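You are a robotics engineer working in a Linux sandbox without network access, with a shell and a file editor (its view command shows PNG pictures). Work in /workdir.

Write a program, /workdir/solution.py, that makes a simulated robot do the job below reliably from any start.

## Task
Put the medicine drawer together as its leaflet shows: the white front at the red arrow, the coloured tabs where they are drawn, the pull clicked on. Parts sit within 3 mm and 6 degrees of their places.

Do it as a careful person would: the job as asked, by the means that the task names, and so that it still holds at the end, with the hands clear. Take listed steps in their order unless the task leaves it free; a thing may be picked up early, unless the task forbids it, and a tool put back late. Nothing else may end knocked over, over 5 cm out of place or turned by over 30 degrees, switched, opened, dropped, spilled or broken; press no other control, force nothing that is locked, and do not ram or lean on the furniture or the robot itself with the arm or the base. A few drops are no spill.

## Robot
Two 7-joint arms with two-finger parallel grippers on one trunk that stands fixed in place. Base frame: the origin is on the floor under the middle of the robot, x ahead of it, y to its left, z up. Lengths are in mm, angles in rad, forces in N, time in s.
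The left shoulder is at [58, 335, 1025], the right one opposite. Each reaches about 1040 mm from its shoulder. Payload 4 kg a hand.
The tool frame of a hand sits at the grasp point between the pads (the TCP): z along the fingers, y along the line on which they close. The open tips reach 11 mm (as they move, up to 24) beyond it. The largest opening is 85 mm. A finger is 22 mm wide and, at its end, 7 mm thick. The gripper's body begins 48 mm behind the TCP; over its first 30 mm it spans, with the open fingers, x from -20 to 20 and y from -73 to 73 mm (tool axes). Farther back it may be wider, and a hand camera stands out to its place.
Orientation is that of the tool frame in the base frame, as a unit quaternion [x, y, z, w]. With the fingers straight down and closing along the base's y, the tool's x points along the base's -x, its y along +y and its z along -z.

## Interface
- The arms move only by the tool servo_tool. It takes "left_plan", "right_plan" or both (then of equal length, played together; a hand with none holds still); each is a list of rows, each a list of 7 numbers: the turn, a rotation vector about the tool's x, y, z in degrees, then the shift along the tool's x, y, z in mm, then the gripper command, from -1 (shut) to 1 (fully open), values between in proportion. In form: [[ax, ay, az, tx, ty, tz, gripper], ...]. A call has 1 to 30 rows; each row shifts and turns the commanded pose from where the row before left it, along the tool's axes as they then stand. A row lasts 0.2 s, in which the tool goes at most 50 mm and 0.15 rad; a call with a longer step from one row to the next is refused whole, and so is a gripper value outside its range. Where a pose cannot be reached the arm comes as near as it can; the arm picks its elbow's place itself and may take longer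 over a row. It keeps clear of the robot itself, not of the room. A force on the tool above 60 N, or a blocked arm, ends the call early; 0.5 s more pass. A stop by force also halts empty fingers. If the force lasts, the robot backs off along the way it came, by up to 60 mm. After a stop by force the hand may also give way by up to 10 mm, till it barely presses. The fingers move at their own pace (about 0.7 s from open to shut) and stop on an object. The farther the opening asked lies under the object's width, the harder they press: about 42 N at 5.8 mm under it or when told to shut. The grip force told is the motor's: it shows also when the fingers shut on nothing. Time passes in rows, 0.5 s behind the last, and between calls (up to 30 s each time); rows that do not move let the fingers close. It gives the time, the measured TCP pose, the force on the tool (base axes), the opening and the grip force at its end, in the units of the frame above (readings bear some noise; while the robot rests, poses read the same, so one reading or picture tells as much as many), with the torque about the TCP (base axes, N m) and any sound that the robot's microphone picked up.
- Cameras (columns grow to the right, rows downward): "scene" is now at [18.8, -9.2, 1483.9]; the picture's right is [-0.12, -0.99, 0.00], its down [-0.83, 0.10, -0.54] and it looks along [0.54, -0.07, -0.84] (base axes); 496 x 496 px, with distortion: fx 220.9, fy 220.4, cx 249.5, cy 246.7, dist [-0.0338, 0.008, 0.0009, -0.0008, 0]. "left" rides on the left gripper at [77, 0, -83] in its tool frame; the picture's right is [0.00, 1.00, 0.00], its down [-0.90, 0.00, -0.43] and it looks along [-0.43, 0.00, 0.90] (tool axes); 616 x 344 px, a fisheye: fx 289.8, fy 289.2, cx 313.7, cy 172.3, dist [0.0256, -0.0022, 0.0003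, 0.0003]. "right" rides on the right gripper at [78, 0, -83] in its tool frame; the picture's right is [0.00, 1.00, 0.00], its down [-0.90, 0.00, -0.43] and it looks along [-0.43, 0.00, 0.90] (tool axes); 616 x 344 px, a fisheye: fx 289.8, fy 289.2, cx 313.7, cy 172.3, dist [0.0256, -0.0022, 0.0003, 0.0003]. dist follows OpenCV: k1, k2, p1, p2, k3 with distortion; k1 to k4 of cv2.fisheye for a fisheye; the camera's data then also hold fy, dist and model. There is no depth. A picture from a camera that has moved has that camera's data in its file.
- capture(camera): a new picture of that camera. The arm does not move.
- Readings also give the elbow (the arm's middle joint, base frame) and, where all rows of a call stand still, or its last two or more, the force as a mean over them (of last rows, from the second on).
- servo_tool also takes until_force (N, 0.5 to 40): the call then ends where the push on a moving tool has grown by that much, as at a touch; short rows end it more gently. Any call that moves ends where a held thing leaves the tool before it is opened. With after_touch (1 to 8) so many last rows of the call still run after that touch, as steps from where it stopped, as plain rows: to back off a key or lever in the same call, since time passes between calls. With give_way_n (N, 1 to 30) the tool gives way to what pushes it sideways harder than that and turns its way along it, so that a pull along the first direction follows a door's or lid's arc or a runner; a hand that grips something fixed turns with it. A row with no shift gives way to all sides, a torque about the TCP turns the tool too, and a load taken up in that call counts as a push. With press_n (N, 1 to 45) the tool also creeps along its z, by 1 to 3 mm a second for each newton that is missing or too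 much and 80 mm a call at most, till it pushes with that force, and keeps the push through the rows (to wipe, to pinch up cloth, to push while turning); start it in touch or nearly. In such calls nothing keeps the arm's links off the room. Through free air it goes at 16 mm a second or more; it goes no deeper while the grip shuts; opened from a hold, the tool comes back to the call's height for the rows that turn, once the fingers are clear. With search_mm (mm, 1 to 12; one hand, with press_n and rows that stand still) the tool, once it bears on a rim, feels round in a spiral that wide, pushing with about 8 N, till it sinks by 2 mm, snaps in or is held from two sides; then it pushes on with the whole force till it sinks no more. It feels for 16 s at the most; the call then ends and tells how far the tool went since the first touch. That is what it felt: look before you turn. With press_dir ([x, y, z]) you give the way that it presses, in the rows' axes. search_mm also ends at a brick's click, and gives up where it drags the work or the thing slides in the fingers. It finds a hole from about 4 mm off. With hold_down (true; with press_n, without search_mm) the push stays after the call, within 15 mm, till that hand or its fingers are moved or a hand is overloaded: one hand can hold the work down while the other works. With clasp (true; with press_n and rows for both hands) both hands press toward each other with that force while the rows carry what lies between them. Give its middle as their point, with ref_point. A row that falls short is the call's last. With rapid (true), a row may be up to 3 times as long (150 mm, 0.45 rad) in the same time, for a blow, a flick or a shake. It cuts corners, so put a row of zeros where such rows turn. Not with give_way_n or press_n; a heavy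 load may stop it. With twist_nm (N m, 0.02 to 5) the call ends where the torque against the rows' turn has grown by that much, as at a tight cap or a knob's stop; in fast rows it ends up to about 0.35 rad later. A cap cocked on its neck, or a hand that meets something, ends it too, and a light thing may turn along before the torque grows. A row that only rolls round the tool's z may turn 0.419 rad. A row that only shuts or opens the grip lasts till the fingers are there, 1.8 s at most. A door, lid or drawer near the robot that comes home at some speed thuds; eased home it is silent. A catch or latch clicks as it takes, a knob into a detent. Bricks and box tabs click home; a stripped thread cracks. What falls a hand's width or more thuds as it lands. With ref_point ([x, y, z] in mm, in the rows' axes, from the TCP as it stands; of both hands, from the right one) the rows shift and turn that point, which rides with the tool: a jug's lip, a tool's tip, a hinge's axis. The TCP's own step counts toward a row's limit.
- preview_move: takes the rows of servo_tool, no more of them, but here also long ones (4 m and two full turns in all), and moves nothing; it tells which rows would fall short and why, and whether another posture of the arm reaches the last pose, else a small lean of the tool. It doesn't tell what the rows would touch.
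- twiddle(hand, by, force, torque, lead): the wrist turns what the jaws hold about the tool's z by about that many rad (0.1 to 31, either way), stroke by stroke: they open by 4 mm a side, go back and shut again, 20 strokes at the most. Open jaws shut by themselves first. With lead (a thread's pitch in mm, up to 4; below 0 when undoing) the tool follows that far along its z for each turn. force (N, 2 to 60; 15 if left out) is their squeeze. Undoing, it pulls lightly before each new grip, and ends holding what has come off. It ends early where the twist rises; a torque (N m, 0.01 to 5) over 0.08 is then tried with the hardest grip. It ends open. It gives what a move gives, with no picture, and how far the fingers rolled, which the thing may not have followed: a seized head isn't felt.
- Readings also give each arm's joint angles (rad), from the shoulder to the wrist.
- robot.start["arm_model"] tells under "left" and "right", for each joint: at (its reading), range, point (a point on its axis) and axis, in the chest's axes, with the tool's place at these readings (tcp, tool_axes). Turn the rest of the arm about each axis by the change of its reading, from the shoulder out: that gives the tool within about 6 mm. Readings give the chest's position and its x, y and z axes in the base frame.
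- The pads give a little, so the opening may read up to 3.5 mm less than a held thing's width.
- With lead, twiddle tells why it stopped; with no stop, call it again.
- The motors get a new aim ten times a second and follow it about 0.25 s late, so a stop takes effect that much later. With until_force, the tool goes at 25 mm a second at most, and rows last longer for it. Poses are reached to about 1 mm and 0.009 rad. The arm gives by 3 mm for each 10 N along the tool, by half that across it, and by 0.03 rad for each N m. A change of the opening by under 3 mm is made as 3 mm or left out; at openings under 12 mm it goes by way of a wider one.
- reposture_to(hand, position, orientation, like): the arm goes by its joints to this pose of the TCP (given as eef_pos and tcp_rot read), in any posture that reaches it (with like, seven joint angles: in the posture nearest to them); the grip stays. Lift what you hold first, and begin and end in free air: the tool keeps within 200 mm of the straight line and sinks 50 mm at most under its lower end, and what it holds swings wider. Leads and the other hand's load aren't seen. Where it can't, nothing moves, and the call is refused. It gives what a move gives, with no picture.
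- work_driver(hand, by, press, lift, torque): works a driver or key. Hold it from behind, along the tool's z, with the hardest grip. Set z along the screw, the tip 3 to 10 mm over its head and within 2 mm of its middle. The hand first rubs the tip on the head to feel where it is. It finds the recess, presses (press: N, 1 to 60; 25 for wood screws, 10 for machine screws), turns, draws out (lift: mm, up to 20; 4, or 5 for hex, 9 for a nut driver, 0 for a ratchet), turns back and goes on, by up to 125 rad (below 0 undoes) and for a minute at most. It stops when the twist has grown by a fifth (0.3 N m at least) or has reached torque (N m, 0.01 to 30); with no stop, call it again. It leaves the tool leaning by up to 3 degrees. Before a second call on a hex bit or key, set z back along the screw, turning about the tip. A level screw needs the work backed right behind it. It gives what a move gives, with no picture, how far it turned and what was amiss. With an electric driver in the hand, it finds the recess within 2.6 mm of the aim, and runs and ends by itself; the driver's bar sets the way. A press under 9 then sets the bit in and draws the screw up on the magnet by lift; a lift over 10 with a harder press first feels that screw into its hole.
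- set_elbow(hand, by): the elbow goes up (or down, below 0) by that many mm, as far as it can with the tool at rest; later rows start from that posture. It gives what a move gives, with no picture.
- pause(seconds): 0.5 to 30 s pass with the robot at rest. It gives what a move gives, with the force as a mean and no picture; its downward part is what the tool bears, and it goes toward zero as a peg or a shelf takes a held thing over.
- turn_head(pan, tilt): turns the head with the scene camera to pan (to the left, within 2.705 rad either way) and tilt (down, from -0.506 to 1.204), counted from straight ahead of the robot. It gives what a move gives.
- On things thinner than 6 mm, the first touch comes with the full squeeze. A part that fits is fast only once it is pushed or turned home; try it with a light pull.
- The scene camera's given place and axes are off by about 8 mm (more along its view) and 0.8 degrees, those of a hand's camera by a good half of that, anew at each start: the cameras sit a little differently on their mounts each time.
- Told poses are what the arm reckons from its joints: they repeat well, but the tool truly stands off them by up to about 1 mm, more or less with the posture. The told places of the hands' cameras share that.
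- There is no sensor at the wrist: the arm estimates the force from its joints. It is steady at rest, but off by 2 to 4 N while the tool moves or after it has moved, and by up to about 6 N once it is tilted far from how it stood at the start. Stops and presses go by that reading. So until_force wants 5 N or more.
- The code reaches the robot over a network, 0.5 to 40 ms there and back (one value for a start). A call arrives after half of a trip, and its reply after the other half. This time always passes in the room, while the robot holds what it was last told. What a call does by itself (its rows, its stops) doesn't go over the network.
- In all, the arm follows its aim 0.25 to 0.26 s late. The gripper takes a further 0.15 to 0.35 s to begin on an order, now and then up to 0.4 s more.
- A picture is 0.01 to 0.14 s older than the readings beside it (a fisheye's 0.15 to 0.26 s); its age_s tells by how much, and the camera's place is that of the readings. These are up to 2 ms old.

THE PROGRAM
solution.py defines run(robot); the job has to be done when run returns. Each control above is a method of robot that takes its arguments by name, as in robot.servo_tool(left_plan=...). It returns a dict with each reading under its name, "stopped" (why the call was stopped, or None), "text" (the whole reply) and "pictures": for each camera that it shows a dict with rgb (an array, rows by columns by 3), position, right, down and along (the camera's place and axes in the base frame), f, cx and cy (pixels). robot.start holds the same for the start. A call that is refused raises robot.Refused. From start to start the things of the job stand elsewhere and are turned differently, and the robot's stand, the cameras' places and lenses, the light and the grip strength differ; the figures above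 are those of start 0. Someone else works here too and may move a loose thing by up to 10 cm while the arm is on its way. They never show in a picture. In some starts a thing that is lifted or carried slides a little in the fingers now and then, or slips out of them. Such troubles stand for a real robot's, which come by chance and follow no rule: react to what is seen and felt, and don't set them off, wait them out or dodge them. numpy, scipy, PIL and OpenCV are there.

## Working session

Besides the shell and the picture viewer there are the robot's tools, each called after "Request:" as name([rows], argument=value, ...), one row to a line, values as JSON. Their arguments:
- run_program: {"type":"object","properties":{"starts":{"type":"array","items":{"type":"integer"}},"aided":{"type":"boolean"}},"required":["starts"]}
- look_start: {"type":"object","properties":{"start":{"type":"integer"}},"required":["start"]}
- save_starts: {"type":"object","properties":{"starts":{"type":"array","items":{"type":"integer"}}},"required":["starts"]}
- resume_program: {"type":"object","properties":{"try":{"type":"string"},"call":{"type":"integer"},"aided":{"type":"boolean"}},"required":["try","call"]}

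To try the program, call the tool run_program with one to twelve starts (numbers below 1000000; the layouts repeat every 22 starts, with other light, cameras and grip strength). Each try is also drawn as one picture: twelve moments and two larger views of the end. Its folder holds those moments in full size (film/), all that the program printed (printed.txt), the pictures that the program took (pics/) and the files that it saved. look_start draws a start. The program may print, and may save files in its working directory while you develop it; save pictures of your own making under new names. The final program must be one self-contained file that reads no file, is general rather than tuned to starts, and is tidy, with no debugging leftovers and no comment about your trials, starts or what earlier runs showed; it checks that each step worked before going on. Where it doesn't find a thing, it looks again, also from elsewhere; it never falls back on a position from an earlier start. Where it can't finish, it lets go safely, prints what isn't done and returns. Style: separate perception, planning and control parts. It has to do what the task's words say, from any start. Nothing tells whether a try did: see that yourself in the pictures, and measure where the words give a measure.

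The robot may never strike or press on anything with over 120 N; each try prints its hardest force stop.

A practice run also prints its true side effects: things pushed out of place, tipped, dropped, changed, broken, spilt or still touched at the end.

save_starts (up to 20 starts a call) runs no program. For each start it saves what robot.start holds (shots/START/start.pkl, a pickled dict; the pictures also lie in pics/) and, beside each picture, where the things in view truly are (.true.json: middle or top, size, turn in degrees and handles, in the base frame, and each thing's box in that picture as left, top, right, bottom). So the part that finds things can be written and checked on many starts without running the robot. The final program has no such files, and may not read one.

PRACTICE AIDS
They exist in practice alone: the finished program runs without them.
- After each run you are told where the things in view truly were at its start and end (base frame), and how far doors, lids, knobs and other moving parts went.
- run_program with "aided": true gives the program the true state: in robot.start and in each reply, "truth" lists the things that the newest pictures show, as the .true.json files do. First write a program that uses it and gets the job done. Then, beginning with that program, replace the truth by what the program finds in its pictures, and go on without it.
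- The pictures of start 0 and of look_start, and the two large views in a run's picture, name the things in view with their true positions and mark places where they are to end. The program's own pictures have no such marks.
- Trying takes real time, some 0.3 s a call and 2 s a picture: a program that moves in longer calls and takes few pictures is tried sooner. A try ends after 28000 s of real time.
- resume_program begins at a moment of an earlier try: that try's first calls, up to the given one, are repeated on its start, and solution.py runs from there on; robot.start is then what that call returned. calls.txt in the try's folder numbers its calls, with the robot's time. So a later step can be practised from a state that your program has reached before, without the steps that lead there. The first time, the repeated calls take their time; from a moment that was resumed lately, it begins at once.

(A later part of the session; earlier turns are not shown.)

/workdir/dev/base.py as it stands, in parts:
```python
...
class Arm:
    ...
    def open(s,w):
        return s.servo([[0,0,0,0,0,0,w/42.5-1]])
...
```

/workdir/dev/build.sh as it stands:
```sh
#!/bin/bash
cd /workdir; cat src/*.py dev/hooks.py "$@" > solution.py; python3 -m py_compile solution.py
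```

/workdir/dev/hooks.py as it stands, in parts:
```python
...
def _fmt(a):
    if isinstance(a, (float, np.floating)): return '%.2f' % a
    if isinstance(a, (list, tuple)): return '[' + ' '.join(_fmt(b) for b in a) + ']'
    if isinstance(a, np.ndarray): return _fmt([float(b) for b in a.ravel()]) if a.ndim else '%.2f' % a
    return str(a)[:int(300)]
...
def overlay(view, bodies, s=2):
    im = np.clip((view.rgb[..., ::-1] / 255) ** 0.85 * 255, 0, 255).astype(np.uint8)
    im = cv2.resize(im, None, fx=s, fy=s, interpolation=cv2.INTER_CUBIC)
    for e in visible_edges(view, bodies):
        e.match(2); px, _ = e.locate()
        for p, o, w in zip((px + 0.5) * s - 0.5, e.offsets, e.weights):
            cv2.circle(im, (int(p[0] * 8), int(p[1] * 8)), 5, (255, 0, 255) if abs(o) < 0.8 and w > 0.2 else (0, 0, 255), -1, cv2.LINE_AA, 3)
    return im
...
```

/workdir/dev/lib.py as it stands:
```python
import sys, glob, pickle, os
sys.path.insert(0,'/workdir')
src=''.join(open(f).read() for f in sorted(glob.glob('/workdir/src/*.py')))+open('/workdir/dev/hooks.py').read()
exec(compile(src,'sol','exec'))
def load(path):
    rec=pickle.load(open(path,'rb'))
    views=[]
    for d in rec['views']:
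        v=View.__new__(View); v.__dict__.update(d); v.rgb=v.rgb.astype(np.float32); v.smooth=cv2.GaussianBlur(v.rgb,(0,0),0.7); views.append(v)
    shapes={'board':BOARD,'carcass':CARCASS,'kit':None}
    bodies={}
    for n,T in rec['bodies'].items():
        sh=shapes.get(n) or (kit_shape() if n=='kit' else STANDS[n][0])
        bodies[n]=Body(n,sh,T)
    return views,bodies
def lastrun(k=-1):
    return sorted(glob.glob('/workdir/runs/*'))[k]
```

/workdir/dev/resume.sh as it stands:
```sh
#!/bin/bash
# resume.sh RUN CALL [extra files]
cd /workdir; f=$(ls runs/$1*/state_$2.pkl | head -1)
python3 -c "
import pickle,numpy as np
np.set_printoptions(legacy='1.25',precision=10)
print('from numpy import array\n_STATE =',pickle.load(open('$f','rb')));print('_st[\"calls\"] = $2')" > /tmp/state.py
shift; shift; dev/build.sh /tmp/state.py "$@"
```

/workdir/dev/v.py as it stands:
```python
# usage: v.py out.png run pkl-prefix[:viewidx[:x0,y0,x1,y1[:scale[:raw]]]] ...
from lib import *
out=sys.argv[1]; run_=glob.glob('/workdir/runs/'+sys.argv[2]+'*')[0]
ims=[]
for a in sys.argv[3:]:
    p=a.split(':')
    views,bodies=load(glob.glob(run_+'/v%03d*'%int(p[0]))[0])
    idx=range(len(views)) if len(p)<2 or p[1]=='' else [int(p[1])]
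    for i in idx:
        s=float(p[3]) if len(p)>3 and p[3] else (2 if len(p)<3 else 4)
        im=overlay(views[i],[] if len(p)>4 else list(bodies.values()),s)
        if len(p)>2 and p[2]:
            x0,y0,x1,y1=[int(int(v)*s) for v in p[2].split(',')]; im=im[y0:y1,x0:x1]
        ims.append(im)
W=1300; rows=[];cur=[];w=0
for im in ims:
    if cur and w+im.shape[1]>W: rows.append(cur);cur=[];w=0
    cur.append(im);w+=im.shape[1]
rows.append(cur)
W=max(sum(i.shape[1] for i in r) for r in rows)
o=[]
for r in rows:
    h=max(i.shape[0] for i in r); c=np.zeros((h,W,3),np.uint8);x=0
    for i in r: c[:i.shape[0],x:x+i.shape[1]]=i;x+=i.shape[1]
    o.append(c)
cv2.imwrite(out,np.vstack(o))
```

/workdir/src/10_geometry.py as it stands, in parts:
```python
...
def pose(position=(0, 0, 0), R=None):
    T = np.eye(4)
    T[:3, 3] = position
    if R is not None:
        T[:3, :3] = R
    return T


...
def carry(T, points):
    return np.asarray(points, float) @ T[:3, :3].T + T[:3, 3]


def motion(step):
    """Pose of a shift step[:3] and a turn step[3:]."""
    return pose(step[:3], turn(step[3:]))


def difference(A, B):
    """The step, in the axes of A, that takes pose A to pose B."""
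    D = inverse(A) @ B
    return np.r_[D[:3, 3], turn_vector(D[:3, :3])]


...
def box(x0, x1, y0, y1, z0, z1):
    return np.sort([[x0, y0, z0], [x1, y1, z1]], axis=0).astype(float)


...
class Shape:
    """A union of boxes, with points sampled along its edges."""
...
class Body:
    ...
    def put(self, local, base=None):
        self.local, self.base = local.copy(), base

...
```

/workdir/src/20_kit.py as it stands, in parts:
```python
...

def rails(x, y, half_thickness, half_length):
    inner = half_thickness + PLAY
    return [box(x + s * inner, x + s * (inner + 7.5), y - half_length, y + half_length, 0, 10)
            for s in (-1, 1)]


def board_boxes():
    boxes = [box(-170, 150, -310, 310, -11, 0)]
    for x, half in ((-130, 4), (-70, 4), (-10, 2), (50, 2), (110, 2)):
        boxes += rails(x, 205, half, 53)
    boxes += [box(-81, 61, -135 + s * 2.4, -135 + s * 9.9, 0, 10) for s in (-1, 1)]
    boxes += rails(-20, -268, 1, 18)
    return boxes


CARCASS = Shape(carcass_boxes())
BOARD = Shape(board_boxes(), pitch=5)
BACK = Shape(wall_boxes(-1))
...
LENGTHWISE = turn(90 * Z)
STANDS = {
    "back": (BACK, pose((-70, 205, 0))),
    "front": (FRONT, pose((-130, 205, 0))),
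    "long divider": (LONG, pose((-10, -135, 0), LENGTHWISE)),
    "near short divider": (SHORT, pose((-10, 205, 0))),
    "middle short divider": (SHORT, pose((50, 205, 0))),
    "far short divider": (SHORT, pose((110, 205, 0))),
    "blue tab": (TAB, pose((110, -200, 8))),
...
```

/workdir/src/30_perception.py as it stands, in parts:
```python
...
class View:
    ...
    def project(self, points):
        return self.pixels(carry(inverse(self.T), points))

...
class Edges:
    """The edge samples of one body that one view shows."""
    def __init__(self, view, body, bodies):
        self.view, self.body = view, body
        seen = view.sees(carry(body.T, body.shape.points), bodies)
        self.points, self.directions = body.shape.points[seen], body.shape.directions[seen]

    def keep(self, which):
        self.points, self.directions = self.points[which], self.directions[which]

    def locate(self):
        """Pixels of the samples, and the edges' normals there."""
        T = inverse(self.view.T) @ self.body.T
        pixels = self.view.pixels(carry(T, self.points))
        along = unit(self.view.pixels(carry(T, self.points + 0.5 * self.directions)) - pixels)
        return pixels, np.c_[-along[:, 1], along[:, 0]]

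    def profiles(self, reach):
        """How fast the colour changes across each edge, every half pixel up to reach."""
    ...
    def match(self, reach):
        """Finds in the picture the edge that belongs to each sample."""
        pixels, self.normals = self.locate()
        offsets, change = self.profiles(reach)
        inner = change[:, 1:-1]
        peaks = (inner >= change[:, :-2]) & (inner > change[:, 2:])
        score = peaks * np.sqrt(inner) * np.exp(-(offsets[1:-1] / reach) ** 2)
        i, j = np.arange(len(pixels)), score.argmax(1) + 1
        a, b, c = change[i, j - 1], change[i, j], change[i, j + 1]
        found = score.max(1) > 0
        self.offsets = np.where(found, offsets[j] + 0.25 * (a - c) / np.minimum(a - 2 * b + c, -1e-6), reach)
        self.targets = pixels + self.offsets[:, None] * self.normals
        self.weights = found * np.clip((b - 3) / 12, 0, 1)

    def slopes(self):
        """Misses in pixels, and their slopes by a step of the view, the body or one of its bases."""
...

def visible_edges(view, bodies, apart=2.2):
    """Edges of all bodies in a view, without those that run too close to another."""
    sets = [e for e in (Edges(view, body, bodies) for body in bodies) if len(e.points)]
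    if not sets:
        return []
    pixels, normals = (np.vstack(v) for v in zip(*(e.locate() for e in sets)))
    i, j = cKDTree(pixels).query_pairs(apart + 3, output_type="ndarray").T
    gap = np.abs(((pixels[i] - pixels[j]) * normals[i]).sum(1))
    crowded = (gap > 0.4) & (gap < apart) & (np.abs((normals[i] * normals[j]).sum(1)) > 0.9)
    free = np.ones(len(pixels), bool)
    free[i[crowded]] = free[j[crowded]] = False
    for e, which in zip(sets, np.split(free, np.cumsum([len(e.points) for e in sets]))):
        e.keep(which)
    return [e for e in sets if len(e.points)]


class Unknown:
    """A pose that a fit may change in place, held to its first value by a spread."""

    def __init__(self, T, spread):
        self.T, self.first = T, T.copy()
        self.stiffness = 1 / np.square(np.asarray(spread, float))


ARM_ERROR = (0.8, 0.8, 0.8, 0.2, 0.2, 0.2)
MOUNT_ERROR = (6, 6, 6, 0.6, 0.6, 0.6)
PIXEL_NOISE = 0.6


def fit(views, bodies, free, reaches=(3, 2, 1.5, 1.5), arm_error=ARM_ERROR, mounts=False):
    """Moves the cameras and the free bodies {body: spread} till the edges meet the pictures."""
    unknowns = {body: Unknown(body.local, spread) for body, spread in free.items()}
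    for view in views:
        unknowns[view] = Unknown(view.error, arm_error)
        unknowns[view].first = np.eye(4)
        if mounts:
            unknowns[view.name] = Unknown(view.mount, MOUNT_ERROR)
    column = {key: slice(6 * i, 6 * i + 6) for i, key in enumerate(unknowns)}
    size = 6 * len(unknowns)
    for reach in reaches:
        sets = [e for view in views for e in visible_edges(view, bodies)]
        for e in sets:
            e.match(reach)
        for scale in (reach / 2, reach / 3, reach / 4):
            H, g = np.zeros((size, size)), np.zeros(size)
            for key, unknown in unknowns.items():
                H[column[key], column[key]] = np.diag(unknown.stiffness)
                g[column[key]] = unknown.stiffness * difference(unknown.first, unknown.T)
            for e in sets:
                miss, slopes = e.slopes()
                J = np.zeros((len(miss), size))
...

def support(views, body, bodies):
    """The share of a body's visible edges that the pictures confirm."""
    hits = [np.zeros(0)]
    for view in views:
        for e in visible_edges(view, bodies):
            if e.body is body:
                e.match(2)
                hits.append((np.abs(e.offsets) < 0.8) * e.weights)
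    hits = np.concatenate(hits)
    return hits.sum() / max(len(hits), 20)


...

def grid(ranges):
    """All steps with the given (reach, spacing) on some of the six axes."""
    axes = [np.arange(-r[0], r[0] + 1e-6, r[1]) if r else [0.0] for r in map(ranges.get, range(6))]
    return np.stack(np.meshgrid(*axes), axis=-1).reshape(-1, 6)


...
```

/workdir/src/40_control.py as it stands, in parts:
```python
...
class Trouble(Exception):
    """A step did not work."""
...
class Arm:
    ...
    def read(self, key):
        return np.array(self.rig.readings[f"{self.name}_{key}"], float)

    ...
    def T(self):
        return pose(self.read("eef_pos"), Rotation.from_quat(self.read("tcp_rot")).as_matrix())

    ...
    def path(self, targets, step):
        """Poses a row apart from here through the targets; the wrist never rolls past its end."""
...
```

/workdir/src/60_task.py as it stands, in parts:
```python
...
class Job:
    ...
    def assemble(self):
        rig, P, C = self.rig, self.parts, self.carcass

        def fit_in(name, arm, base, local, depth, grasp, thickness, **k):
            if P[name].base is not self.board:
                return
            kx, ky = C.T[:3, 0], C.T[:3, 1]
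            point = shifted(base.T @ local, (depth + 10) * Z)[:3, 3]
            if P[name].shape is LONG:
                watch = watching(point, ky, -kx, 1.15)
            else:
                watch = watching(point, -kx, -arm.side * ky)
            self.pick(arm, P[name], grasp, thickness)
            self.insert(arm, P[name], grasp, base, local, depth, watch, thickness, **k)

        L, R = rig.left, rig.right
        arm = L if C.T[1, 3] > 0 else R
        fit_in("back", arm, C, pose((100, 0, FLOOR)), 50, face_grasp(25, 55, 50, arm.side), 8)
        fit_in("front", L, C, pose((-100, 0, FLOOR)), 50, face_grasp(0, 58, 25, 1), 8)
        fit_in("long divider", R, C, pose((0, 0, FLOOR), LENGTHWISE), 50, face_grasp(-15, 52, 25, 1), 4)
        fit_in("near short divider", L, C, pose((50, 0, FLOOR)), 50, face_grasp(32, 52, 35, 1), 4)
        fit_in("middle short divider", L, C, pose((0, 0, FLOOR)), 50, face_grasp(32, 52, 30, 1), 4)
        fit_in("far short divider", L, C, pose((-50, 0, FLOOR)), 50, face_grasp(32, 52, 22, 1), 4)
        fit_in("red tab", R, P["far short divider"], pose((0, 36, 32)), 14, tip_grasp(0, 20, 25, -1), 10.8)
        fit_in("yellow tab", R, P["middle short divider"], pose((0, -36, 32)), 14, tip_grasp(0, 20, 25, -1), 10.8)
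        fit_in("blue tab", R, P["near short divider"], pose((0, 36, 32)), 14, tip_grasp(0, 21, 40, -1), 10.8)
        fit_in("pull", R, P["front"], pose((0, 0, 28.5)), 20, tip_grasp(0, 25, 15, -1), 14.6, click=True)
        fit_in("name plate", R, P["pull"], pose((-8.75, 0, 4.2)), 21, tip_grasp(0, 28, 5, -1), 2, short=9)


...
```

```bash
cd /workdir; sed -n '/PICK red/,$p' runs/013_start0/log.txt | cut -c1-230 | grep -v '\[v0' | head -70; grep -E "enter|down|SEATED|checkp" runs/013_start0/log.txt | head -24 | cut -c1-150; ls runs/013_start0 | tr '\n' ' '
```

```text
 191.8 PICK red tab 0.98 [-0.50 -0.25 -0.02 -0.04 0.93 0.08] [0.12 -0.30 0.10]
 197.1 gripped None 10.90 41.90 [-1.30 -0.10 0.20] [0.07 0.15 -0.32 0.39 0.29 0.23] 628.05
 198.3 lifted None 10.90 [-0.70 -0.70 0.30]
 202.7 measure [0.57 0.71] [0.06 1.15 0.73 -1.88 -0.34 -0.10] carcass [1.37 1.49 0.38]
 204.2 miss [-1.24 -0.58 4.10 -1.79 -0.31 -0.07] settled [0.01 0.20 0.37 0.02 -0.00 -0.01] 636.64
 204.2 measure [0.74 0.61] [0.04 0.67 -0.66 1.74 -0.49 0.18] carcass [1.26 1.32 0.38]
 206.7 miss [0.16 1.06 -0.29 1.77 -0.42 0.20] settled [0.02 0.42 0.08 -0.22 0.19 -0.23] 642.16
 206.7 measure [0.83 0.33] [0.35 -0.32 0.64 0.03 -0.09 0.18] carcass [1.78 4.36 0.75]
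 208.2 miss [-0.05 -2.62 0.71 -0.17 0.09 -0.46] settled [-0.03 -0.01 -0.09 -0.17 0.02 -0.14] 644.40
 210.2 enter False [-0.04 0.10 -4.59 -0.17 0.02 -0.14] [-1.00 -0.30 0.70]
 211.2 down False [0.42 0.60 0.73 0.43 -0.17 0.31] [-2.10 -0.80 5.70] [0.06 0.10 0.15]
 214.2 SEATED [0.51 -0.92 0.22 0.55 -0.90 0.55] 0.74
 214.2 checkpoint at call 163
 217.7 PICK yellow tab 0.84 [0.91 -0.91 -0.01 0.08 -0.30 -0.01] [-0.89 -0.42 1.52]
 223.1 gripped None 10.90 42.00 [-0.80 0.10 0.70] [0.25 0.26 -0.32 0.40 -0.02 -0.16] 681.22
 224.4 lifted None 10.90 [-1.60 0.70 0.50]
 229.4 measure [0.77 0.87] [0.90 2.29 -2.03 -0.07 -0.71 0.31] carcass [1.24 10.18 0.06]
 231.9 miss [1.24 0.01 0.41 -0.00 -0.77 0.89] settled [0.31 -0.57 0.07 -0.10 0.21 -0.14] 667.14
 231.9 measure [0.93 0.76] [-0.38 0.37 0.36 0.70 -0.30 0.09] carcass [1.23 10.14 0.02]
 233.5 miss [-0.11 -0.15 0.39 0.58 0.01 -0.12] settled [-0.34 0.18 0.48 0.09 0.15 -0.00] 669.72
 235.6 enter False [-0.56 0.04 -5.33 0.01 -0.05 -0.21] [0.40 -0.10 -0.50]
 236.6 down False [0.83 0.67 -0.16 0.35 -0.17 0.34] [0.00 0.00 2.90] [0.06 0.00 0.11]
 239.2 SEATED [0.88 0.35 -0.14 0.37 -0.93 0.25] 0.92
 239.2 checkpoint at call 185
 243.2 PICK blue tab 1.00 [0.15 -0.88 -0.01 -0.00 0.43 -0.01] [-0.06 -0.15 1.48]
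 248.4 gripped None 10.90 41.00 [-1.10 1.20 -0.50] [0.14 0.04 -1.25 0.08 -0.38 0.11] 729.95
 249.6 lifted None 10.90 [-0.70 0.60 -1.40]
 254.3 measure [0.95 0.73] [0.44 1.70 -1.55 -2.43 -0.40 0.04] carcass [1.31 9.85 0.20]
 256.9 miss [0.30 -0.56 1.58 -2.26 -0.41 0.36] settled [0.58 -0.19 0.88 -0.04 -0.12 0.02] 704.03
 256.9 measure [0.70 0.64] [-0.33 0.57 -1.34 2.23 -0.56 -0.03] carcass [1.30 9.97 0.17]
 259.4 miss [0.34 0.33 -0.50 2.19 -0.57 -0.03] settled [0.30 -0.88 -0.05 -0.14 0.03 0.04] 709.65
 259.4 measure [0.95 0.70] [0.71 0.65 1.63 -0.87 -0.36 -0.05] carcass [1.30 9.79 0.13]
 261.9 miss [0.92 0.05 1.52 -1.04 -0.31 0.10] settled [-0.55 0.67 1.12 -0.16 0.20 0.10] 708.80
 264.2 enter False [-0.02 -1.23 -5.99 -0.16 0.20 0.10] [-1.30 1.30 0.10]
 265.2 down False [1.16 1.12 0.97 0.35 -0.41 -0.13] [-1.20 0.30 3.40] [-0.15 -0.09 -0.06]
 267.8 SEATED [1.01 0.66 -0.16 0.62 -0.78 0.27] 0.72
 267.8 checkpoint at call 212
 271.6 PICK pull 0.72 [0.32 -0.46 -0.05 0.07 -2.75 0.22] [0.39 0.12 0.31]
 275.6 gripped None 15.00 41.60 [-0.60 0.00 -0.40] [-0.26 -0.02 0.38 -0.15 -0.04 0.01] 522.57
 276.9 lifted None 15.00 [1.10 -0.40 -1.10]
 281.6 measure [0.65 0.57] [-1.38 2.01 0.43 0.50 1.62 0.52] carcass [0.66 10.36 0.51]
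 284.6 miss [-3.07 3.51 4.03 0.78 1.91 0.13] settled [-0.20 -0.44 -0.39 -0.06 -0.31 -0.32] 601.98
 284.6 measure [0.72 0.47] [-0.18 0.35 0.64 -0.20 0.10 0.01] carcass [0.67 10.34 0.53]
 287.5 miss [-0.60 -0.08 0.38 -0.20 -0.44 -0.41] settled [-0.89 0.34 -0.44 -0.28 0.07 0.15] 602.39
 289.3     > servo_tool stopped in row 6 (right hand): the force on the tool changed by as much as was asked; the commanded pose now lies on the row's line, as far along as the tool got
 289.3 enter True [0.01 0.07 1.06 0.36 0.08 -0.00] [-1.10 0.10 0.00]
 290.3 measure [0.72 0.52] [0.30 -0.07 -0.65 0.41 -0.09 -0.05] carcass [0.69 10.24 0.52]
 293.2 miss [-0.00 0.12 2.01 0.27 -0.30 0.05] settled [0.23 -0.63 0.26 -0.12 0.28 -0.05] 605.53
 295.4     > servo_tool stopped in row 8 (right hand): the force on the tool changed by as much as was asked; the commanded pose now lies on the row's line, as far along as the tool got
 295.4 enter True [0.34 -0.28 0.55 0.53 -0.20 -0.18] [-1.00 -1.00 0.80]
 296.4 measure [0.74 0.51] [0.14 0.14 0.08 -0.24 -0.11 0.03] carcass [0.67 10.47 0.54]
 299.3 miss [0.12 -0.16 1.71 -0.41 -0.18 -0.13] settled [0.08 -1.05 -0.90 -0.50 0.23 -0.16] 605.34
 301.2     > servo_tool stopped in row 6 (right hand): the force on the tool changed by as much as was asked; the commanded pose now lies on the row's line, as far along as the tool got
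 301.2 enter True [-0.22 0.70 0.59 0.15 0.17 0.25] [-0.90 0.10 1.00]
 302.1 measure [0.75 0.50] [-0.15 -0.16 -0.19 0.40 -0.08 0.09] carcass [0.69 10.40 0.51]
 305.0 miss [0.03 -0.48 1.67 0.49 -0.39 -0.18] settled [-0.11 0.49 0.19 -0.01 -0.29 0.39] 606.94
 307.0     > servo_tool stopped in row 7 (right hand): the force on the tool changed by as much as was asked; the commanded pose now lies on the row's line, as far along as the tool got
 307.0 enter True [0.10 0.47 0.91 0.08 0.01 -0.06] [-2.00 0.10 0.50]
 310.5 SEATED [-0.26 -0.05 3.24 1.00 -1.46 0.34] 0.17
 310.5 checkpoint at call 252
 314.2 PICK name plate 1.00 [-0.20 -0.24 0.02 0.01 0.54 -0.38] [0.18 -0.06 0.48]
 319.4 gripped None 2.40 35.70 [0.50 0.40 0.20] [0.54 -0.01 -0.49 0.12 0.17 -0.05] 621.84
 320.6 lifted None 2.40 [0.70 -0.20 0.50]
 321.8     > servo_tool stopped in row 3 (right hand): the held thing left the tool; the commanded pose is now the measured one
 325.4 872, in fit_in
    self.insert(arm, P[name], grasp, base, local, depth, watch, thickness, **k)
    ~~~~~~~~~~~^^^^^^^^^^^^^^^^^^^^^^^^^^^^^^^^^^^^^^^^^^^^^^^^^^^^^^^^^^^^^^^^
  File "solution.py", line 823, in insert
    raise Trouble(f"the {part.name} fell")
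<run_path>.Trouble: the name plate fell
  42.2 enter False [0.61 0.39 -4.59 0.40 -0.29 0.11] [0.00 -2.10 0.70]
  44.7 down False [1.15 -0.10 0.18 -0.22 -0.03 0.09] [1.30 -0.10 4.40] [0.32 0.20 -0.21]
  48.5 SEATED [0.04 -0.93 -0.05 -0.30 -0.09 -0.04] 0.74
  48.5 checkpoint at call 29
  68.6 enter False [0.50 0.27 -5.49 0.22 -0.05 -0.19] [0.60 -1.40 1.40]
  71.0 down False [-0.33 0.08 -0.19 0.12 0.08 0.03] [1.60 -1.10 3.90] [0.36 0.14 0.00]
  74.1 SEATED [-0.76 0.63 0.27 0.63 0.21 0.18] 0.87
  74.1 checkpoint at call 48
  95.3 enter False [0.05 -0.15 -4.63 -0.26 0.20 0.02] [0.70 -0.60 0.00]
  97.7 down False [-0.41 -0.52 0.03 -0.01 -0.05 -0.04] [0.70 -0.90 3.60] [0.12 -0.08 0.27]
 100.8 SEATED [-0.31 -0.20 -0.01 0.02 0.09 0.14] 0.85
 100.8 checkpoint at call 67
 123.2 enter False [0.53 0.00 -4.44 0.24 -0.01 0.25] [1.80 -0.40 0.70]
 125.7 down False [0.27 -0.13 0.87 -0.35 -0.13 0.12] [-0.40 -0.10 6.50] [0.05 0.15 0.01]
 128.8 SEATED [-0.09 -0.09 0.38 -0.02 -0.40 0.21] 0.76
 128.8 checkpoint at call 88
 153.8 enter False [-0.40 0.31 -5.54 0.25 0.21 -0.05] [-0.40 -0.50 0.00]
 156.3 down False [0.66 -0.35 0.47 -0.35 -0.37 -0.05] [-0.60 -0.40 6.10] [0.41 -0.03 -0.06]
 159.8 SEATED [0.07 -0.17 0.25 -0.19 -0.02 0.03] 0.78
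 159.8 checkpoint at call 115
 182.2 enter False [0.27 -0.22 -4.34 0.01 -0.23 0.03] [0.90 -0.50 -0.30]
 184.6 down False [0.63 -0.55 0.90 -0.25 -0.33 -0.04] [-1.30 -1.20 6.50] [0.24 0.03 0.17]
 187.7 SEATED [0.24 -0.02 0.17 -0.10 -0.18 0.21] 0.92
 187.7 checkpoint at call 138
calls.txt film film.png log.txt pics printed.txt solution.py state_115.pkl state_138.pkl state_163.pkl state_185.pkl state_212.pkl state_252.pkl state_29.pkl state_48.pkl state_67.pkl state_88.pkl v001_survey.pkl v002_pick.pkl v003_hover.pkl v004_done.pkl v005_pick.pkl v006_hover.pkl v007_done.pkl v008_pick.pkl v009_hover.pkl v010_done.pkl v011_pick.pkl v012_hover.pkl v013_hover.pkl v014_done.pkl v015_pick.pkl v016_hover.pkl v017_hover.pkl v018_hover.pkl v019_done.pkl v020_pick.pkl v021_hover.pkl v022_hover.pkl v023_done.pkl v024_pick.pkl v025_hover.pkl v026_hover.pkl v027_hover.pkl v028_done.pkl v029_pick.pkl v030_hover.pkl v031_hover.pkl v032_done.pkl v033_pick.pkl v034_hover.pkl v035_hover.pkl v036_hover.pkl v037_done.pkl v038_pick.pkl v039_hover.pkl v040_hover.pkl v041_hover.pkl v042_hover.pkl v043_hover.pkl v044_done.pkl v045_pick.pkl 
```

```bash
cd /workdir
sed -i 's/face_grasp(32, 52, 35, 1), 4)/tip_grasp(20, 18, 35, 1), 4)/' src/60_task.py && cat > /tmp/stop.py <<'EOF'
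_cp = checkpoint
def checkpoint(job): _cp(job); raise Trouble('enough')
EOF
dev/resume.sh 012 73 /tmp/stop.py
```

```text
(no output)
```

Request:
resume_program(try="012_start1", call=73)

```text
start 1: the program ran to its end; ended at 118 s after 10 calls; force stops 0; side effects: none; picture: runs/014_start1/film.png
truly, at the start (base frame, mm): drawer front middle [560.0, 225.0, 786.0], turned -90.0 degrees; drawer back middle [620.0, 225.0, 776.0], turned 90.0 degrees; long divider middle [680.0, -115.0, 774.0], turned 0.0 degrees; short divider middle [680.0, 225.0, 774.0], turned -90.0 degrees; red index tab middle [680.0, -180.0, 775.0], turned -90.0 degrees; short divider middle [800.0, 225.0, 774.0], turned -90.0 degrees; yellow index tab middle [740.0, -180.0, 775.0], turned -90.0 degrees; short divider middle [740.0, 225.0, 774.0], turned -90.0 degrees; blue index tab middle [800.0, -180.0, 775.0], turned -90.0 degrees; name plate middle [670.0, -248.0, 769.0], turned -90.0 degrees; teal pull middle [580.0, -205.0, 779.0], turned -90.0 degrees; medicine drawer carcass middle [690.0, 20.0, 778.0], turned -90.0 degrees; drawer parts board middle [680.0, 20.0, 760.0], turned -90.0 degrees; plaster pack middle [565.0, 420.0, 748.0], turned -87.0 degrees; gauze pack middle [640.0, 415.0, 748.0], turned -94.0 degrees; ointment pack middle [715.0, 420.0, 748.0], turned -88.0 degrees
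truly, at the end (base frame, mm): drawer front middle [589.0, 19.0, 791.0], turned -90.0 degrees; drawer back middle [790.0, 20.0, 781.0], turned 90.0 degrees; long divider middle [690.0, 20.0, 779.0], turned 0.0 degrees; short divider middle [693.0, 177.0, 774.0], turned -91.0 degrees; red index tab middle [680.0, -180.0, 775.0], turned -90.0 degrees; short divider middle [800.0, 225.0, 774.0], turned -90.0 degrees; yellow index tab middle [740.0, -180.0, 775.0], turned -90.0 degrees; short divider middle [740.0, 225.0, 774.0], turned -90.0 degrees; blue index tab middle [800.0, -180.0, 775.0], turned -90.0 degrees; name plate middle [670.0, -248.0, 769.0], turned -90.0 degrees; teal pull middle [580.0, -205.0, 779.0], turned -90.0 degrees; medicine drawer carcass middle [690.0, 20.0, 778.0], turned -90.0 degrees; drawer parts board middle [680.0, 20.0, 760.0], turned -90.0 degrees; medicine drawer leaflet middle [955.0, 67.0, 873.0], turned -91.0 degrees; wipe pack middle [790.0, 415.0, 748.0], turned -92.0 degrees; ointment pack middle [715.0, 420.0, 748.0], turned -88.0 degrees
local, depth, watch, thickness, **k)
    ~~~~~~~~~~~^^^^^^^^^^^^^^^^^^^^^^^^^^^^^^^^^^^^^^^^^^^^^^^^^^^^^^^^^^^^^^^^
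  File "solution.py", line 823, in insert
    raise Trouble(f"the {part.name} fell")
<run_path>.Trouble: the near short divider fell
```

```bash
cd /workdir; cut -c1-250 runs/014_start1/log.txt; cat runs/014_start1/calls.txt | tail -12
```

```text
 105.2   [v001_pick]
 105.2 PICK near short divider 1.00 [0.01 0.31 -0.01 0.00 0.11 -0.16] [-0.10 -0.08 0.59]
 109.5 gripped None 4.00 36.20 [0.00 -0.60 0.60] [-0.31 0.10 -0.27 0.21 0.16 0.03] 629.75
 110.7 lifted None 4.00 [0.50 -0.40 -0.20]
 113.2     > servo_tool stopped in row 5 (left hand): the held thing left the tool; the commanded pose is now the measured one
 118.0 fit_in
    self.insert(arm, P[name], grasp, base, local, depth, watch, thickness, **k)
    ~~~~~~~~~~~^^^^^^^^^^^^^^^^^^^^^^^^^^^^^^^^^^^^^^^^^^^^^^^^^^^^^^^^^^^^^^^^
  File "solution.py", line 823, in insert
    raise Trouble(f"the {part.name} fell")
<run_path>.Trouble: the near short divider fell

72 100.1 s capture
73 100.2 s capture
74 105.2 s servo_tool
75 105.3 s capture
76 106.3 s servo_tool
77 108.0 s servo_tool
78 109.5 s servo_tool
79 110.7 s servo_tool
80 111.8 s servo_tool
81 113.2 s servo_tool
82 114.9 s servo_tool
83 118.0 s servo_tool
```

```bash
cd /workdir/dev && python3 v.py ../pics/a.png 013 27
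```

```text
(no output)
```

View /workdir/pics/a.png

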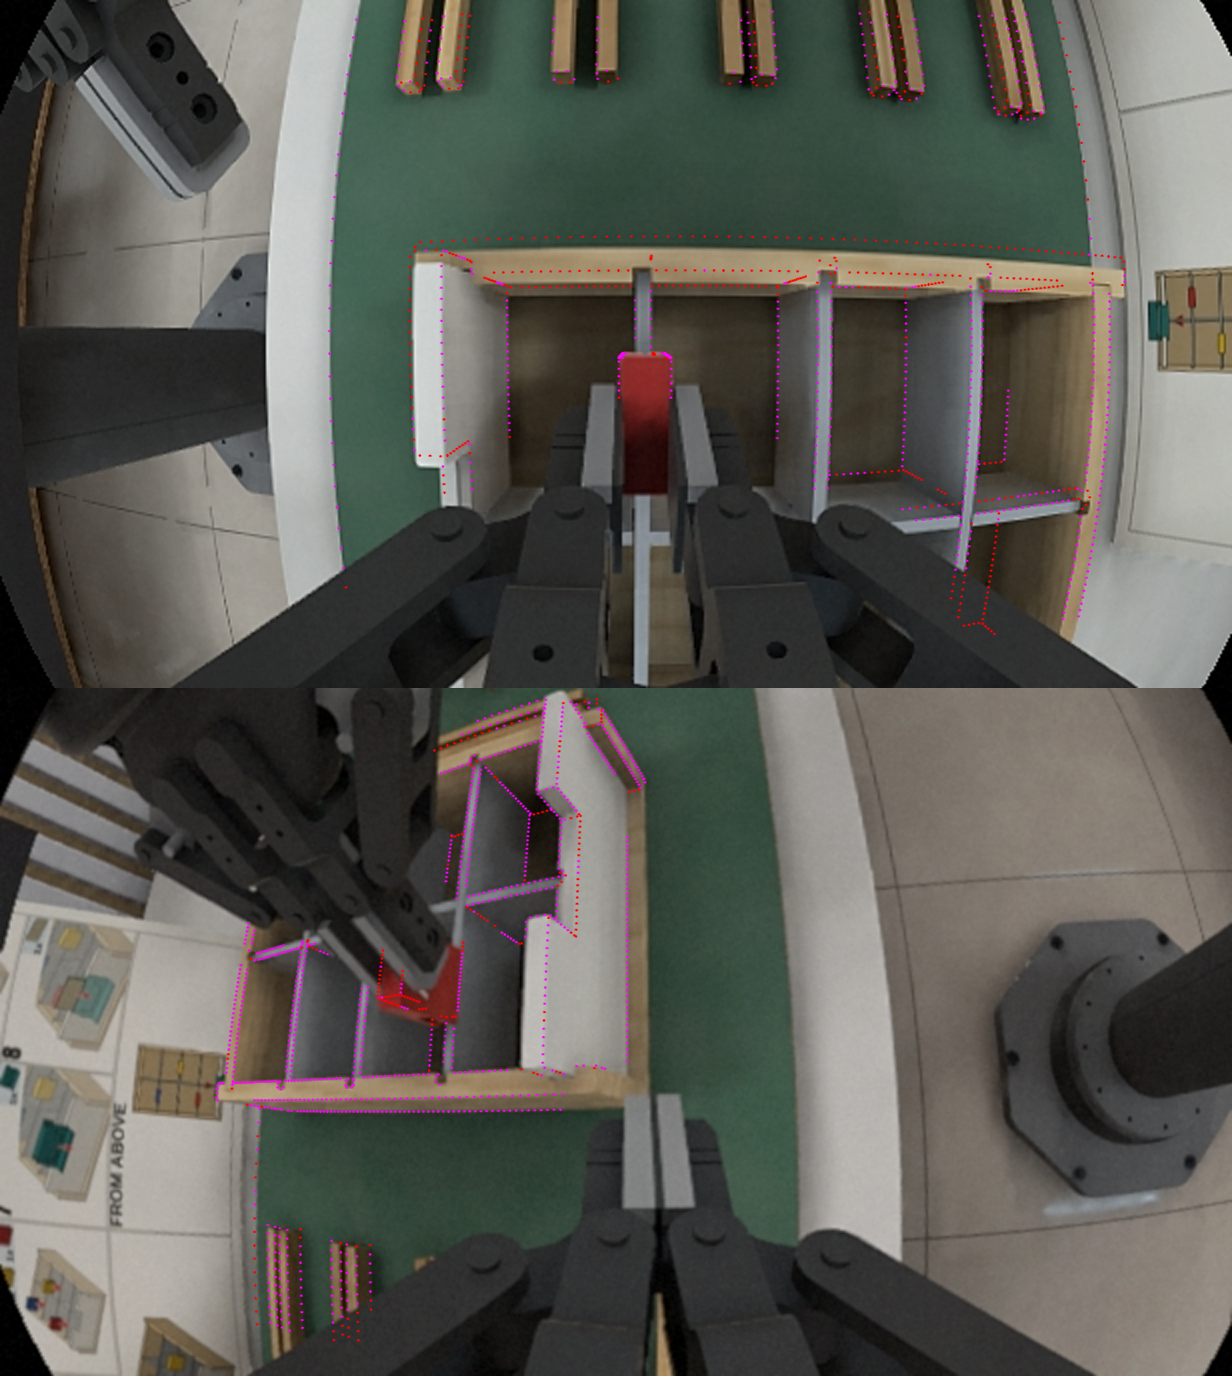

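```bash
cd /workdir/dev && cat > dims2.py <<'EOF'
from lib import *
import sys
def mk(p):
    B=[box(-p['xn'],p['xf'],-p['yh'],p['yh'],-p['zt'],0)]
    for x,k in ((-130,'w'),(-70,'w'),(-10,'s'),(50,'s'),(110,'s')):
        for s in (-1,1): B.append(box(x+s*p['xi'+k],x+s*p['xo'+k],205-p['yl'+k],205+p['yl'+k],0,p['z'+k]))
    for s in (-1,1): B.append(box(-10-p['xll'],-10+p['xll'],-135+s*p['yil'],-135+s*p['yol'],0,p['zl']))
    for s in (-1,1): B.append(box(-20+s*p['xip'],-20+s*p['xop'],-268-p['ylp'],-268+p['ylp'],0,p['zp']))
    for x in (-10,50,110): B.append(box(x-p['xb'],x+p['xb'],-200-p['yb'],-200+p['yb'],0,22))
    B.append(box(-100-p['xq'],-100+p['xq'],-225-p['yq'],-225+p['yq'],0,p['zq']))
    return B
p=dict(xn=170,xf=150,yh=310,zt=11,xiw=4.4,xow=10.4,ylw=53,zw=10,xis=2.4,xos=8.4,yls=53,zs=10,xll=71,yil=2.4,yol=8.4,zl=10,xip=1.4,xop=7.4,ylp=18,zp=10,xb=2,yb=22,xq=4,yq=35,zq=30)
recs=[load(f) for r in ('013','012') for f in sorted(glob.glob('/workdir/runs/%s*/v*'%r)) if ('pick' in f or 'survey' in f) and int(os.path.basename(f)[1:4])<(25 if r=='013' else 20)]
recs+= [load(f) for f in sorted(glob.glob('/workdir/runs/011*/v*pick*'))]
recs+= [load(f) for f in sorted(glob.glob('/workdir/runs/013*/v*pick*'))[7:]]
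for views,B in recs:
    if B['carcass'].T[1,3]>25 : B['carcass'].local[1,3]=20
for it in range(5):
    b0=np.array(mk(p)); sh=Shape(b0,2.5)
    num={k:0 for k in p}; den={k:1e-3 for k in p}
    D={k:(np.array(mk({**p,k:p[k]+1e-3}))-b0)/1e-3 for k in p}
    for views,B in recs:
        b=B['board']; b.shape=sh; bodies=list(B.values())
        for v in views:
            if it in (0,2,3): fit([v],bodies,{},(2,1.5),(3,3,3,1,1,1))
            for e in visible_edges(v,bodies):
                if e.body is not b: continue
                e.match(4 if it<2 else 2); miss,sl=e.slopes(); g=sl[b][:,:3]; w=e.weights/(1+(miss/1.)**2)
                on=((e.points[:,None]>=b0[:,0]-1e-6)&(e.points[:,None]<=b0[:,1]+1e-6)).all(2)
                bi=len(b0)-1-on[:,::-1].argmax(1)
                at=(np.abs(e.points[:,None,:]-b0[bi])<1e-6)&(e.directions[:,None,:]==0)
                for k in p:
                    J=((D[k][bi]*at).sum(1)*g).sum(1); num[k]+=-(w*J*miss).sum(); den[k]+=(w*J*J).sum()
    for k in p: p[k]+=num[k]/den[k]*0.9
print({k:(round(p[k],1),int(den[k])) for k in p})
ims=[]
for (i,j,c) in ((0,1,None),(0,3,None),(-2,0,None),(-1,0,None)):
    v,B=recs[i]; B['board'].shape=Shape(mk(p),2.5); im=overlay(v[j],list(B.values()),3)
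    c=v[j].project(carry(B['board'].T,(0,-215,0))).astype(int); c=np.clip(c,(107,85),(616-107,344-85))
    ims.append(im[(c[1]-85)*3:(c[1]+85)*3,(c[0]-107)*3:(c[0]+107)*3])
cv2.imwrite('../pics/a.png',np.vstack([np.hstack(ims[:2]),np.hstack(ims[2:])]))
EOF
time python3 dims2.py
```

```text
{'xn': (169.6, 454), 'xf': (149.9, 431), 'yh': (309.8, 440), 'zt': (11.0, 0), 'xiw': (4.6, 1323), 'xow': (11.6, 1880), 'ylw': (54.8, 208), 'zw': (10.8, 544), 'xis': (2.4, 824), 'xos': (9.5, 1952), 'yls': (54.8, 208), 'zs': (11.0, 281), 'xll': (69.8, 136), 'yil': (2.7, 917), 'yol': (9.6, 1567), 'zl': (11.4, 116), 'xip': (1.5, 104), 'xop': (8.9, 207), 'ylp': (19.3, 84), 'zp': (10.5, 19), 'xb': (1.6, 415), 'yb': (17.1, 258), 'xq': (3.6, 272), 'yq': (32.0, 99), 'zq': (29.5, 15)}
real	0m11.091s
user	0m10.531s
sys	0m0.382s
```

View /workdir/pics/a.png

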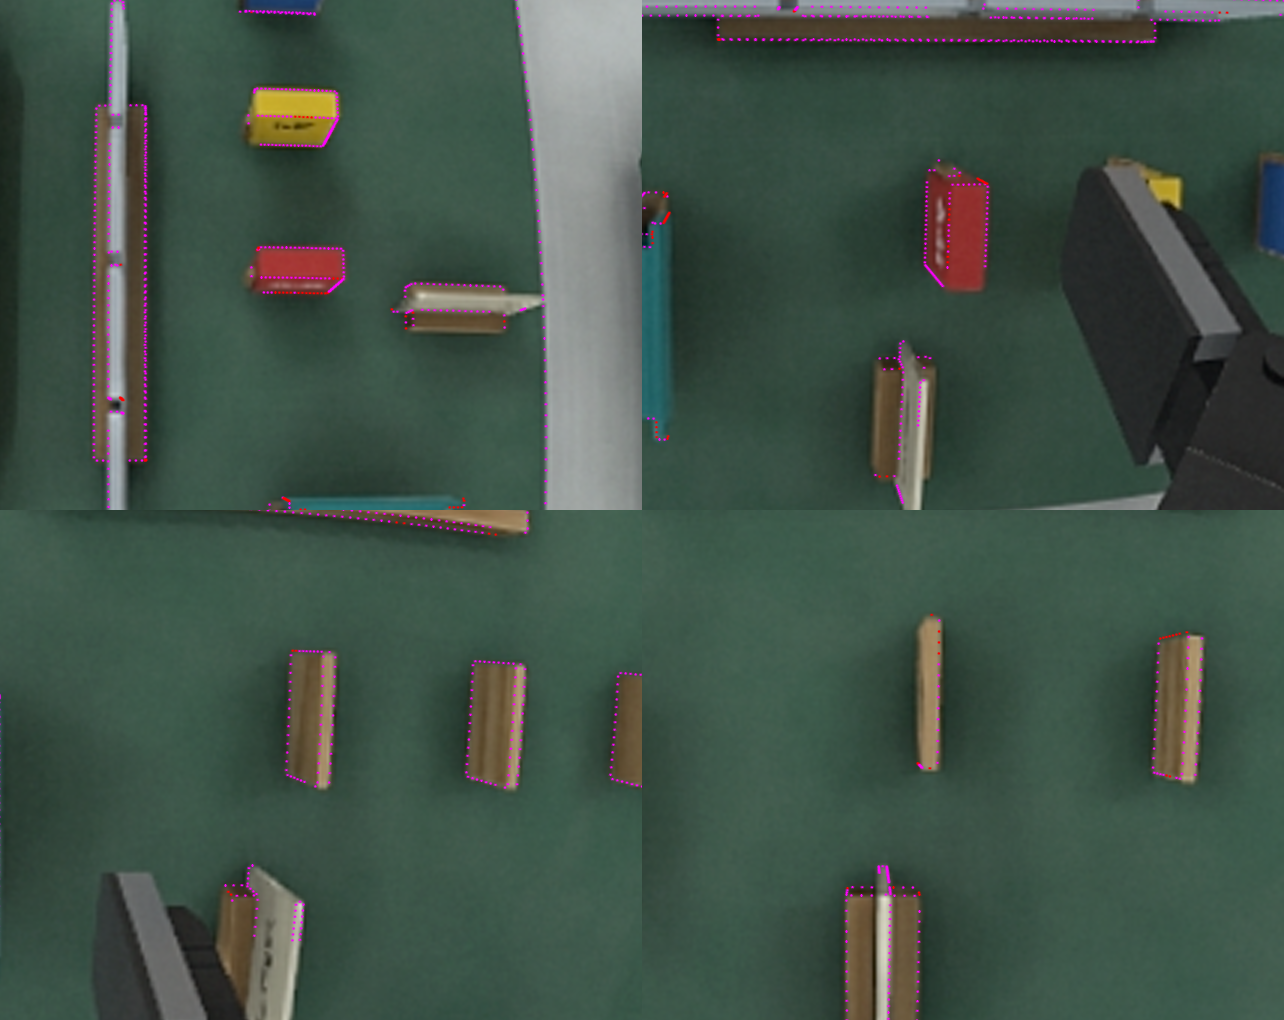

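```bash
cd /workdir && python3 - <<'EOF'
p='src/20_kit.py'; s=open(p).read()
a=s.index('def rails('); b=s.index('CARCASS = Shape')
s=s[:a]+'''def rails(x, y, half_thickness, half_length):
    inner = half_thickness + 0.5
    return [box(x + s * inner, x + s * (inner + 7), y - half_length, y + half_length, 0, 11)
            for s in (-1, 1)]


def board_boxes():
    """The board with the stands in which the parts wait."""
    boxes = [box(-170, 150, -310, 310, -11, 0), box(-103.8, -96.2, -257, -193, 0, 30)]
    for x, half in ((-130, 4), (-70, 4), (-10, 2), (50, 2), (110, 2)):
        boxes += rails(x, 205, half, 55)
    boxes += [box(-80, 60, -135 + s * 2.5, -135 + s * 9.5, 0, 11) for s in (-1, 1)]
    boxes += [box(x - 1.8, x + 1.8, -217, -183, 0, 22) for x in (-10, 50, 110)]
    return boxes + rails(-20, -268, 1, 20)


'''+s[b:]
s=s.replace("BOARD = Shape(board_boxes(), pitch=5)","BOARD = Shape(board_boxes(), pitch=4)")
open(p,'w').write(s)

p='src/30_perception.py'; s=open(p).read()
s=s.replace('''        self.points, self.directions = body.shape.points[seen], body.shape.directions[seen]

    def keep(self, which):
        self.points, self.directions = self.points[which], self.directions[which]
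''','''        self.points, self.directions = body.shape.points[seen], body.shape.directions[seen]
        self.room = np.full(len(self.points), np.inf)           # pixels to the next edge beside it

    def keep(self, which):
        self.points, self.directions, self.room = self.points[which], self.directions[which], self.room[which]
''')
s=s.replace('''        score = peaks * np.sqrt(inner) * np.exp(-(offsets[1:-1] / reach) ** 2)
''','''        peaks &= np.abs(offsets[1:-1]) <= 0.55 * self.room[:, None]
        score = peaks * np.sqrt(inner) * np.exp(-(offsets[1:-1] / reach) ** 2)
''')
a=s.index('def visible_edges'); b=s.index('class Unknown')
s=s[:a]+'''def visible_edges(view, bodies, wanted=None):
    """Edges of the wanted bodies in a view, without those that blur into a nearer one."""
    sets = [e for e in (Edges(view, body, bodies) for body in bodies) if len(e.points)]
    if not sets:
        return []
    pixels, normals = (np.vstack(v) for v in zip(*(e.locate() for e in sets)))
    depth = np.concatenate([np.linalg.norm(carry(e.body.T, e.points) - view.T[:3, 3], axis=1) for e in sets])
    pairs = cKDTree(pixels).query_pairs(8, output_type="ndarray")
    i, j = np.vstack([pairs, pairs[:, ::-1]]).T
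    gap = np.abs(((pixels[i] - pixels[j]) * normals[i]).sum(1))
    beside = (gap > 0.4) & (np.abs((normals[i] * normals[j]).sum(1)) > 0.9)
    blurred = (gap < 2.2) & (depth[j] > depth[i] + 12)
    room = np.full(len(pixels), np.inf)
    np.minimum.at(room, i[beside & ~blurred], gap[beside & ~blurred])
    for e, own in zip(sets, np.split(room, np.cumsum([len(e.points) for e in sets]))):
        e.room = own
        e.keep(own > 2.2)
    return [e for e in sets if len(e.points) and (wanted is None or e.body in wanted)]


'''+s[b:]
s=s.replace("PIXEL_NOISE = 0.6","PIXEL_NOISE = 1.5")
s=s.replace('''def fit(views, bodies, free, reaches=(3, 2, 1.5, 1.5), arm_error=ARM_ERROR, mounts=False):''','''def fit(views, bodies, free, reaches=(2.5, 2, 1.5), arm_error=ARM_ERROR, mounts=False, wanted=None):''')
s=s.replace("sets = [e for view in views for e in visible_edges(view, bodies)]\n        for e in sets:\n            e.match(reach)","sets = [e for view in views for e in visible_edges(view, bodies, wanted)]\n        for e in sets:\n            e.match(reach)")
a=s.index('def support'); b=s.index('def grid')
s=s[:a]+'''def support(views, bodies, wanted):
    """The share of the wanted bodies' visible edges that the pictures confirm."""
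    hits = [np.zeros(0)]
    for view in views:
        for e in visible_edges(view, bodies, wanted):
            e.match(2)
            hits.append((np.abs(e.offsets) < 0.8) * e.weights)
    hits = np.concatenate(hits)
    return hits.sum() / max(len(hits), 20)


def nudge(mover, views, bodies, wanted, steps):
    """Gives a body or view that one of many small steps which puts the edges on most contrast."""
    score = np.zeros(len(steps))
    for e in (e for view in views for e in visible_edges(view, bodies, wanted)):
        e.match(1)
        shifts = e.slopes()[1][mover] @ steps.T
        offsets, change = e.profiles(int(min(np.abs(shifts).max(), 60)) + 2)
        index = np.clip(np.rint((shifts - offsets[0]) * 2).astype(int), 0, len(offsets) - 1)
        score += np.take_along_axis(np.sqrt(np.minimum(change, 40)), index, axis=1).sum(0)
    reach = np.abs(steps).max(0) + 1e-9
    score *= 1 - 0.03 * np.square(steps / reach).sum(1)
    T = mover.error if isinstance(mover, View) else mover.local
    T[:] = T @ motion(steps[score.argmax()])


'''+s[b:]
open(p,'w').write(s)
EOF
cd dev && cat > t1.py <<'EOF'
from lib import *
import time
order=list(STANDS)
order=['back','front','long divider','near short divider','middle short divider','far short divider','red tab','yellow tab','blue tab','pull','name plate']
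places={'back':('carcass',pose((100,0,5))),'front':('carcass',pose((-100,0,5))),'long divider':('carcass',pose((0,0,5),LENGTHWISE)),'near short divider':('carcass',pose((50,0,5))),'middle short divider':('carcass',pose((0,0,5))),'far short divider':('carcass',pose((-50,0,5))),
 'red tab':('far short divider',pose((0,39,32))),'yellow tab':('middle short divider',pose((0,-26,32))),'blue tab':('near short divider',pose((0,45,32))),'pull':('front',pose((0,0,28.5)))}
k=-1
for f in sorted(glob.glob('/workdir/runs/013*/v*')):
    if 'pick' in f: k+=1
    if 'hover' not in f: continue
    views,B=load(f); t=time.time()
    C=B['carcass']; C.put(B['board'].T)
    for n in order[:k]: B[n].put(places[n][1],B[places[n][0]])
    part=B[order[k]]; bodies=list(B.values()); drawer=[b for b in bodies if C in b.chain]
    for v in views:
        v.error[:]=np.eye(4)
        nudge(v,[v],bodies,drawer,grid({0:(4,.5),1:(4,.5),2:(2,1)}))
    fit(views,bodies,{C:(3,3,.01,.01,.01,2)},wanted=drawer)
    T0=part.T.copy()
    nudge(part,views,bodies,[part],grid({0:(2,.5),1:(12,.5),2:(4,.5),3:(3,1)}))
    fit(views,bodies,{C:(3,3,.01,.01,.01,2),part:(1,2,2,2,.4,.4),**{b:(0.3, 0.3, 0.15, 0.1, 0.4, 0.2) for b in drawer if b is not C}},(2,1.5),wanted=drawer+[part])
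    print(os.path.basename(f)[:4],part.name[:8],_fmt(difference(np.eye(4),C.T)[[0,1,5]]),_fmt([support([v],bodies,drawer) for v in views]),_fmt([support([v],bodies,[part]) for v in views]),_fmt(difference(T0,part.T)),_fmt([np.linalg.norm(v.error[:3,3]) for v in views]),'%.1fs'%(time.time()-t))
EOF
python3 t1.py
```

```text
Traceback (most recent call last):
  File "/workdir/dev/t1.py", line 22, in <module>
    print(os.path.basename(f)[:4],part.name[:8],_fmt(difference(np.eye(4),C.T)[[0,1,5]]),_fmt([support([v],bodies,drawer) for v in views]),_fmt([support([v],bodies,[part]) for v in views]),_fmt(difference(T0,part.T)),_fmt([np.linalg.norm(v.error[:3,3]) for v in views]),'%.1fs'%(time.time()-t))
                                                ^^^^
NameError: name '_fmt' is not defined
```

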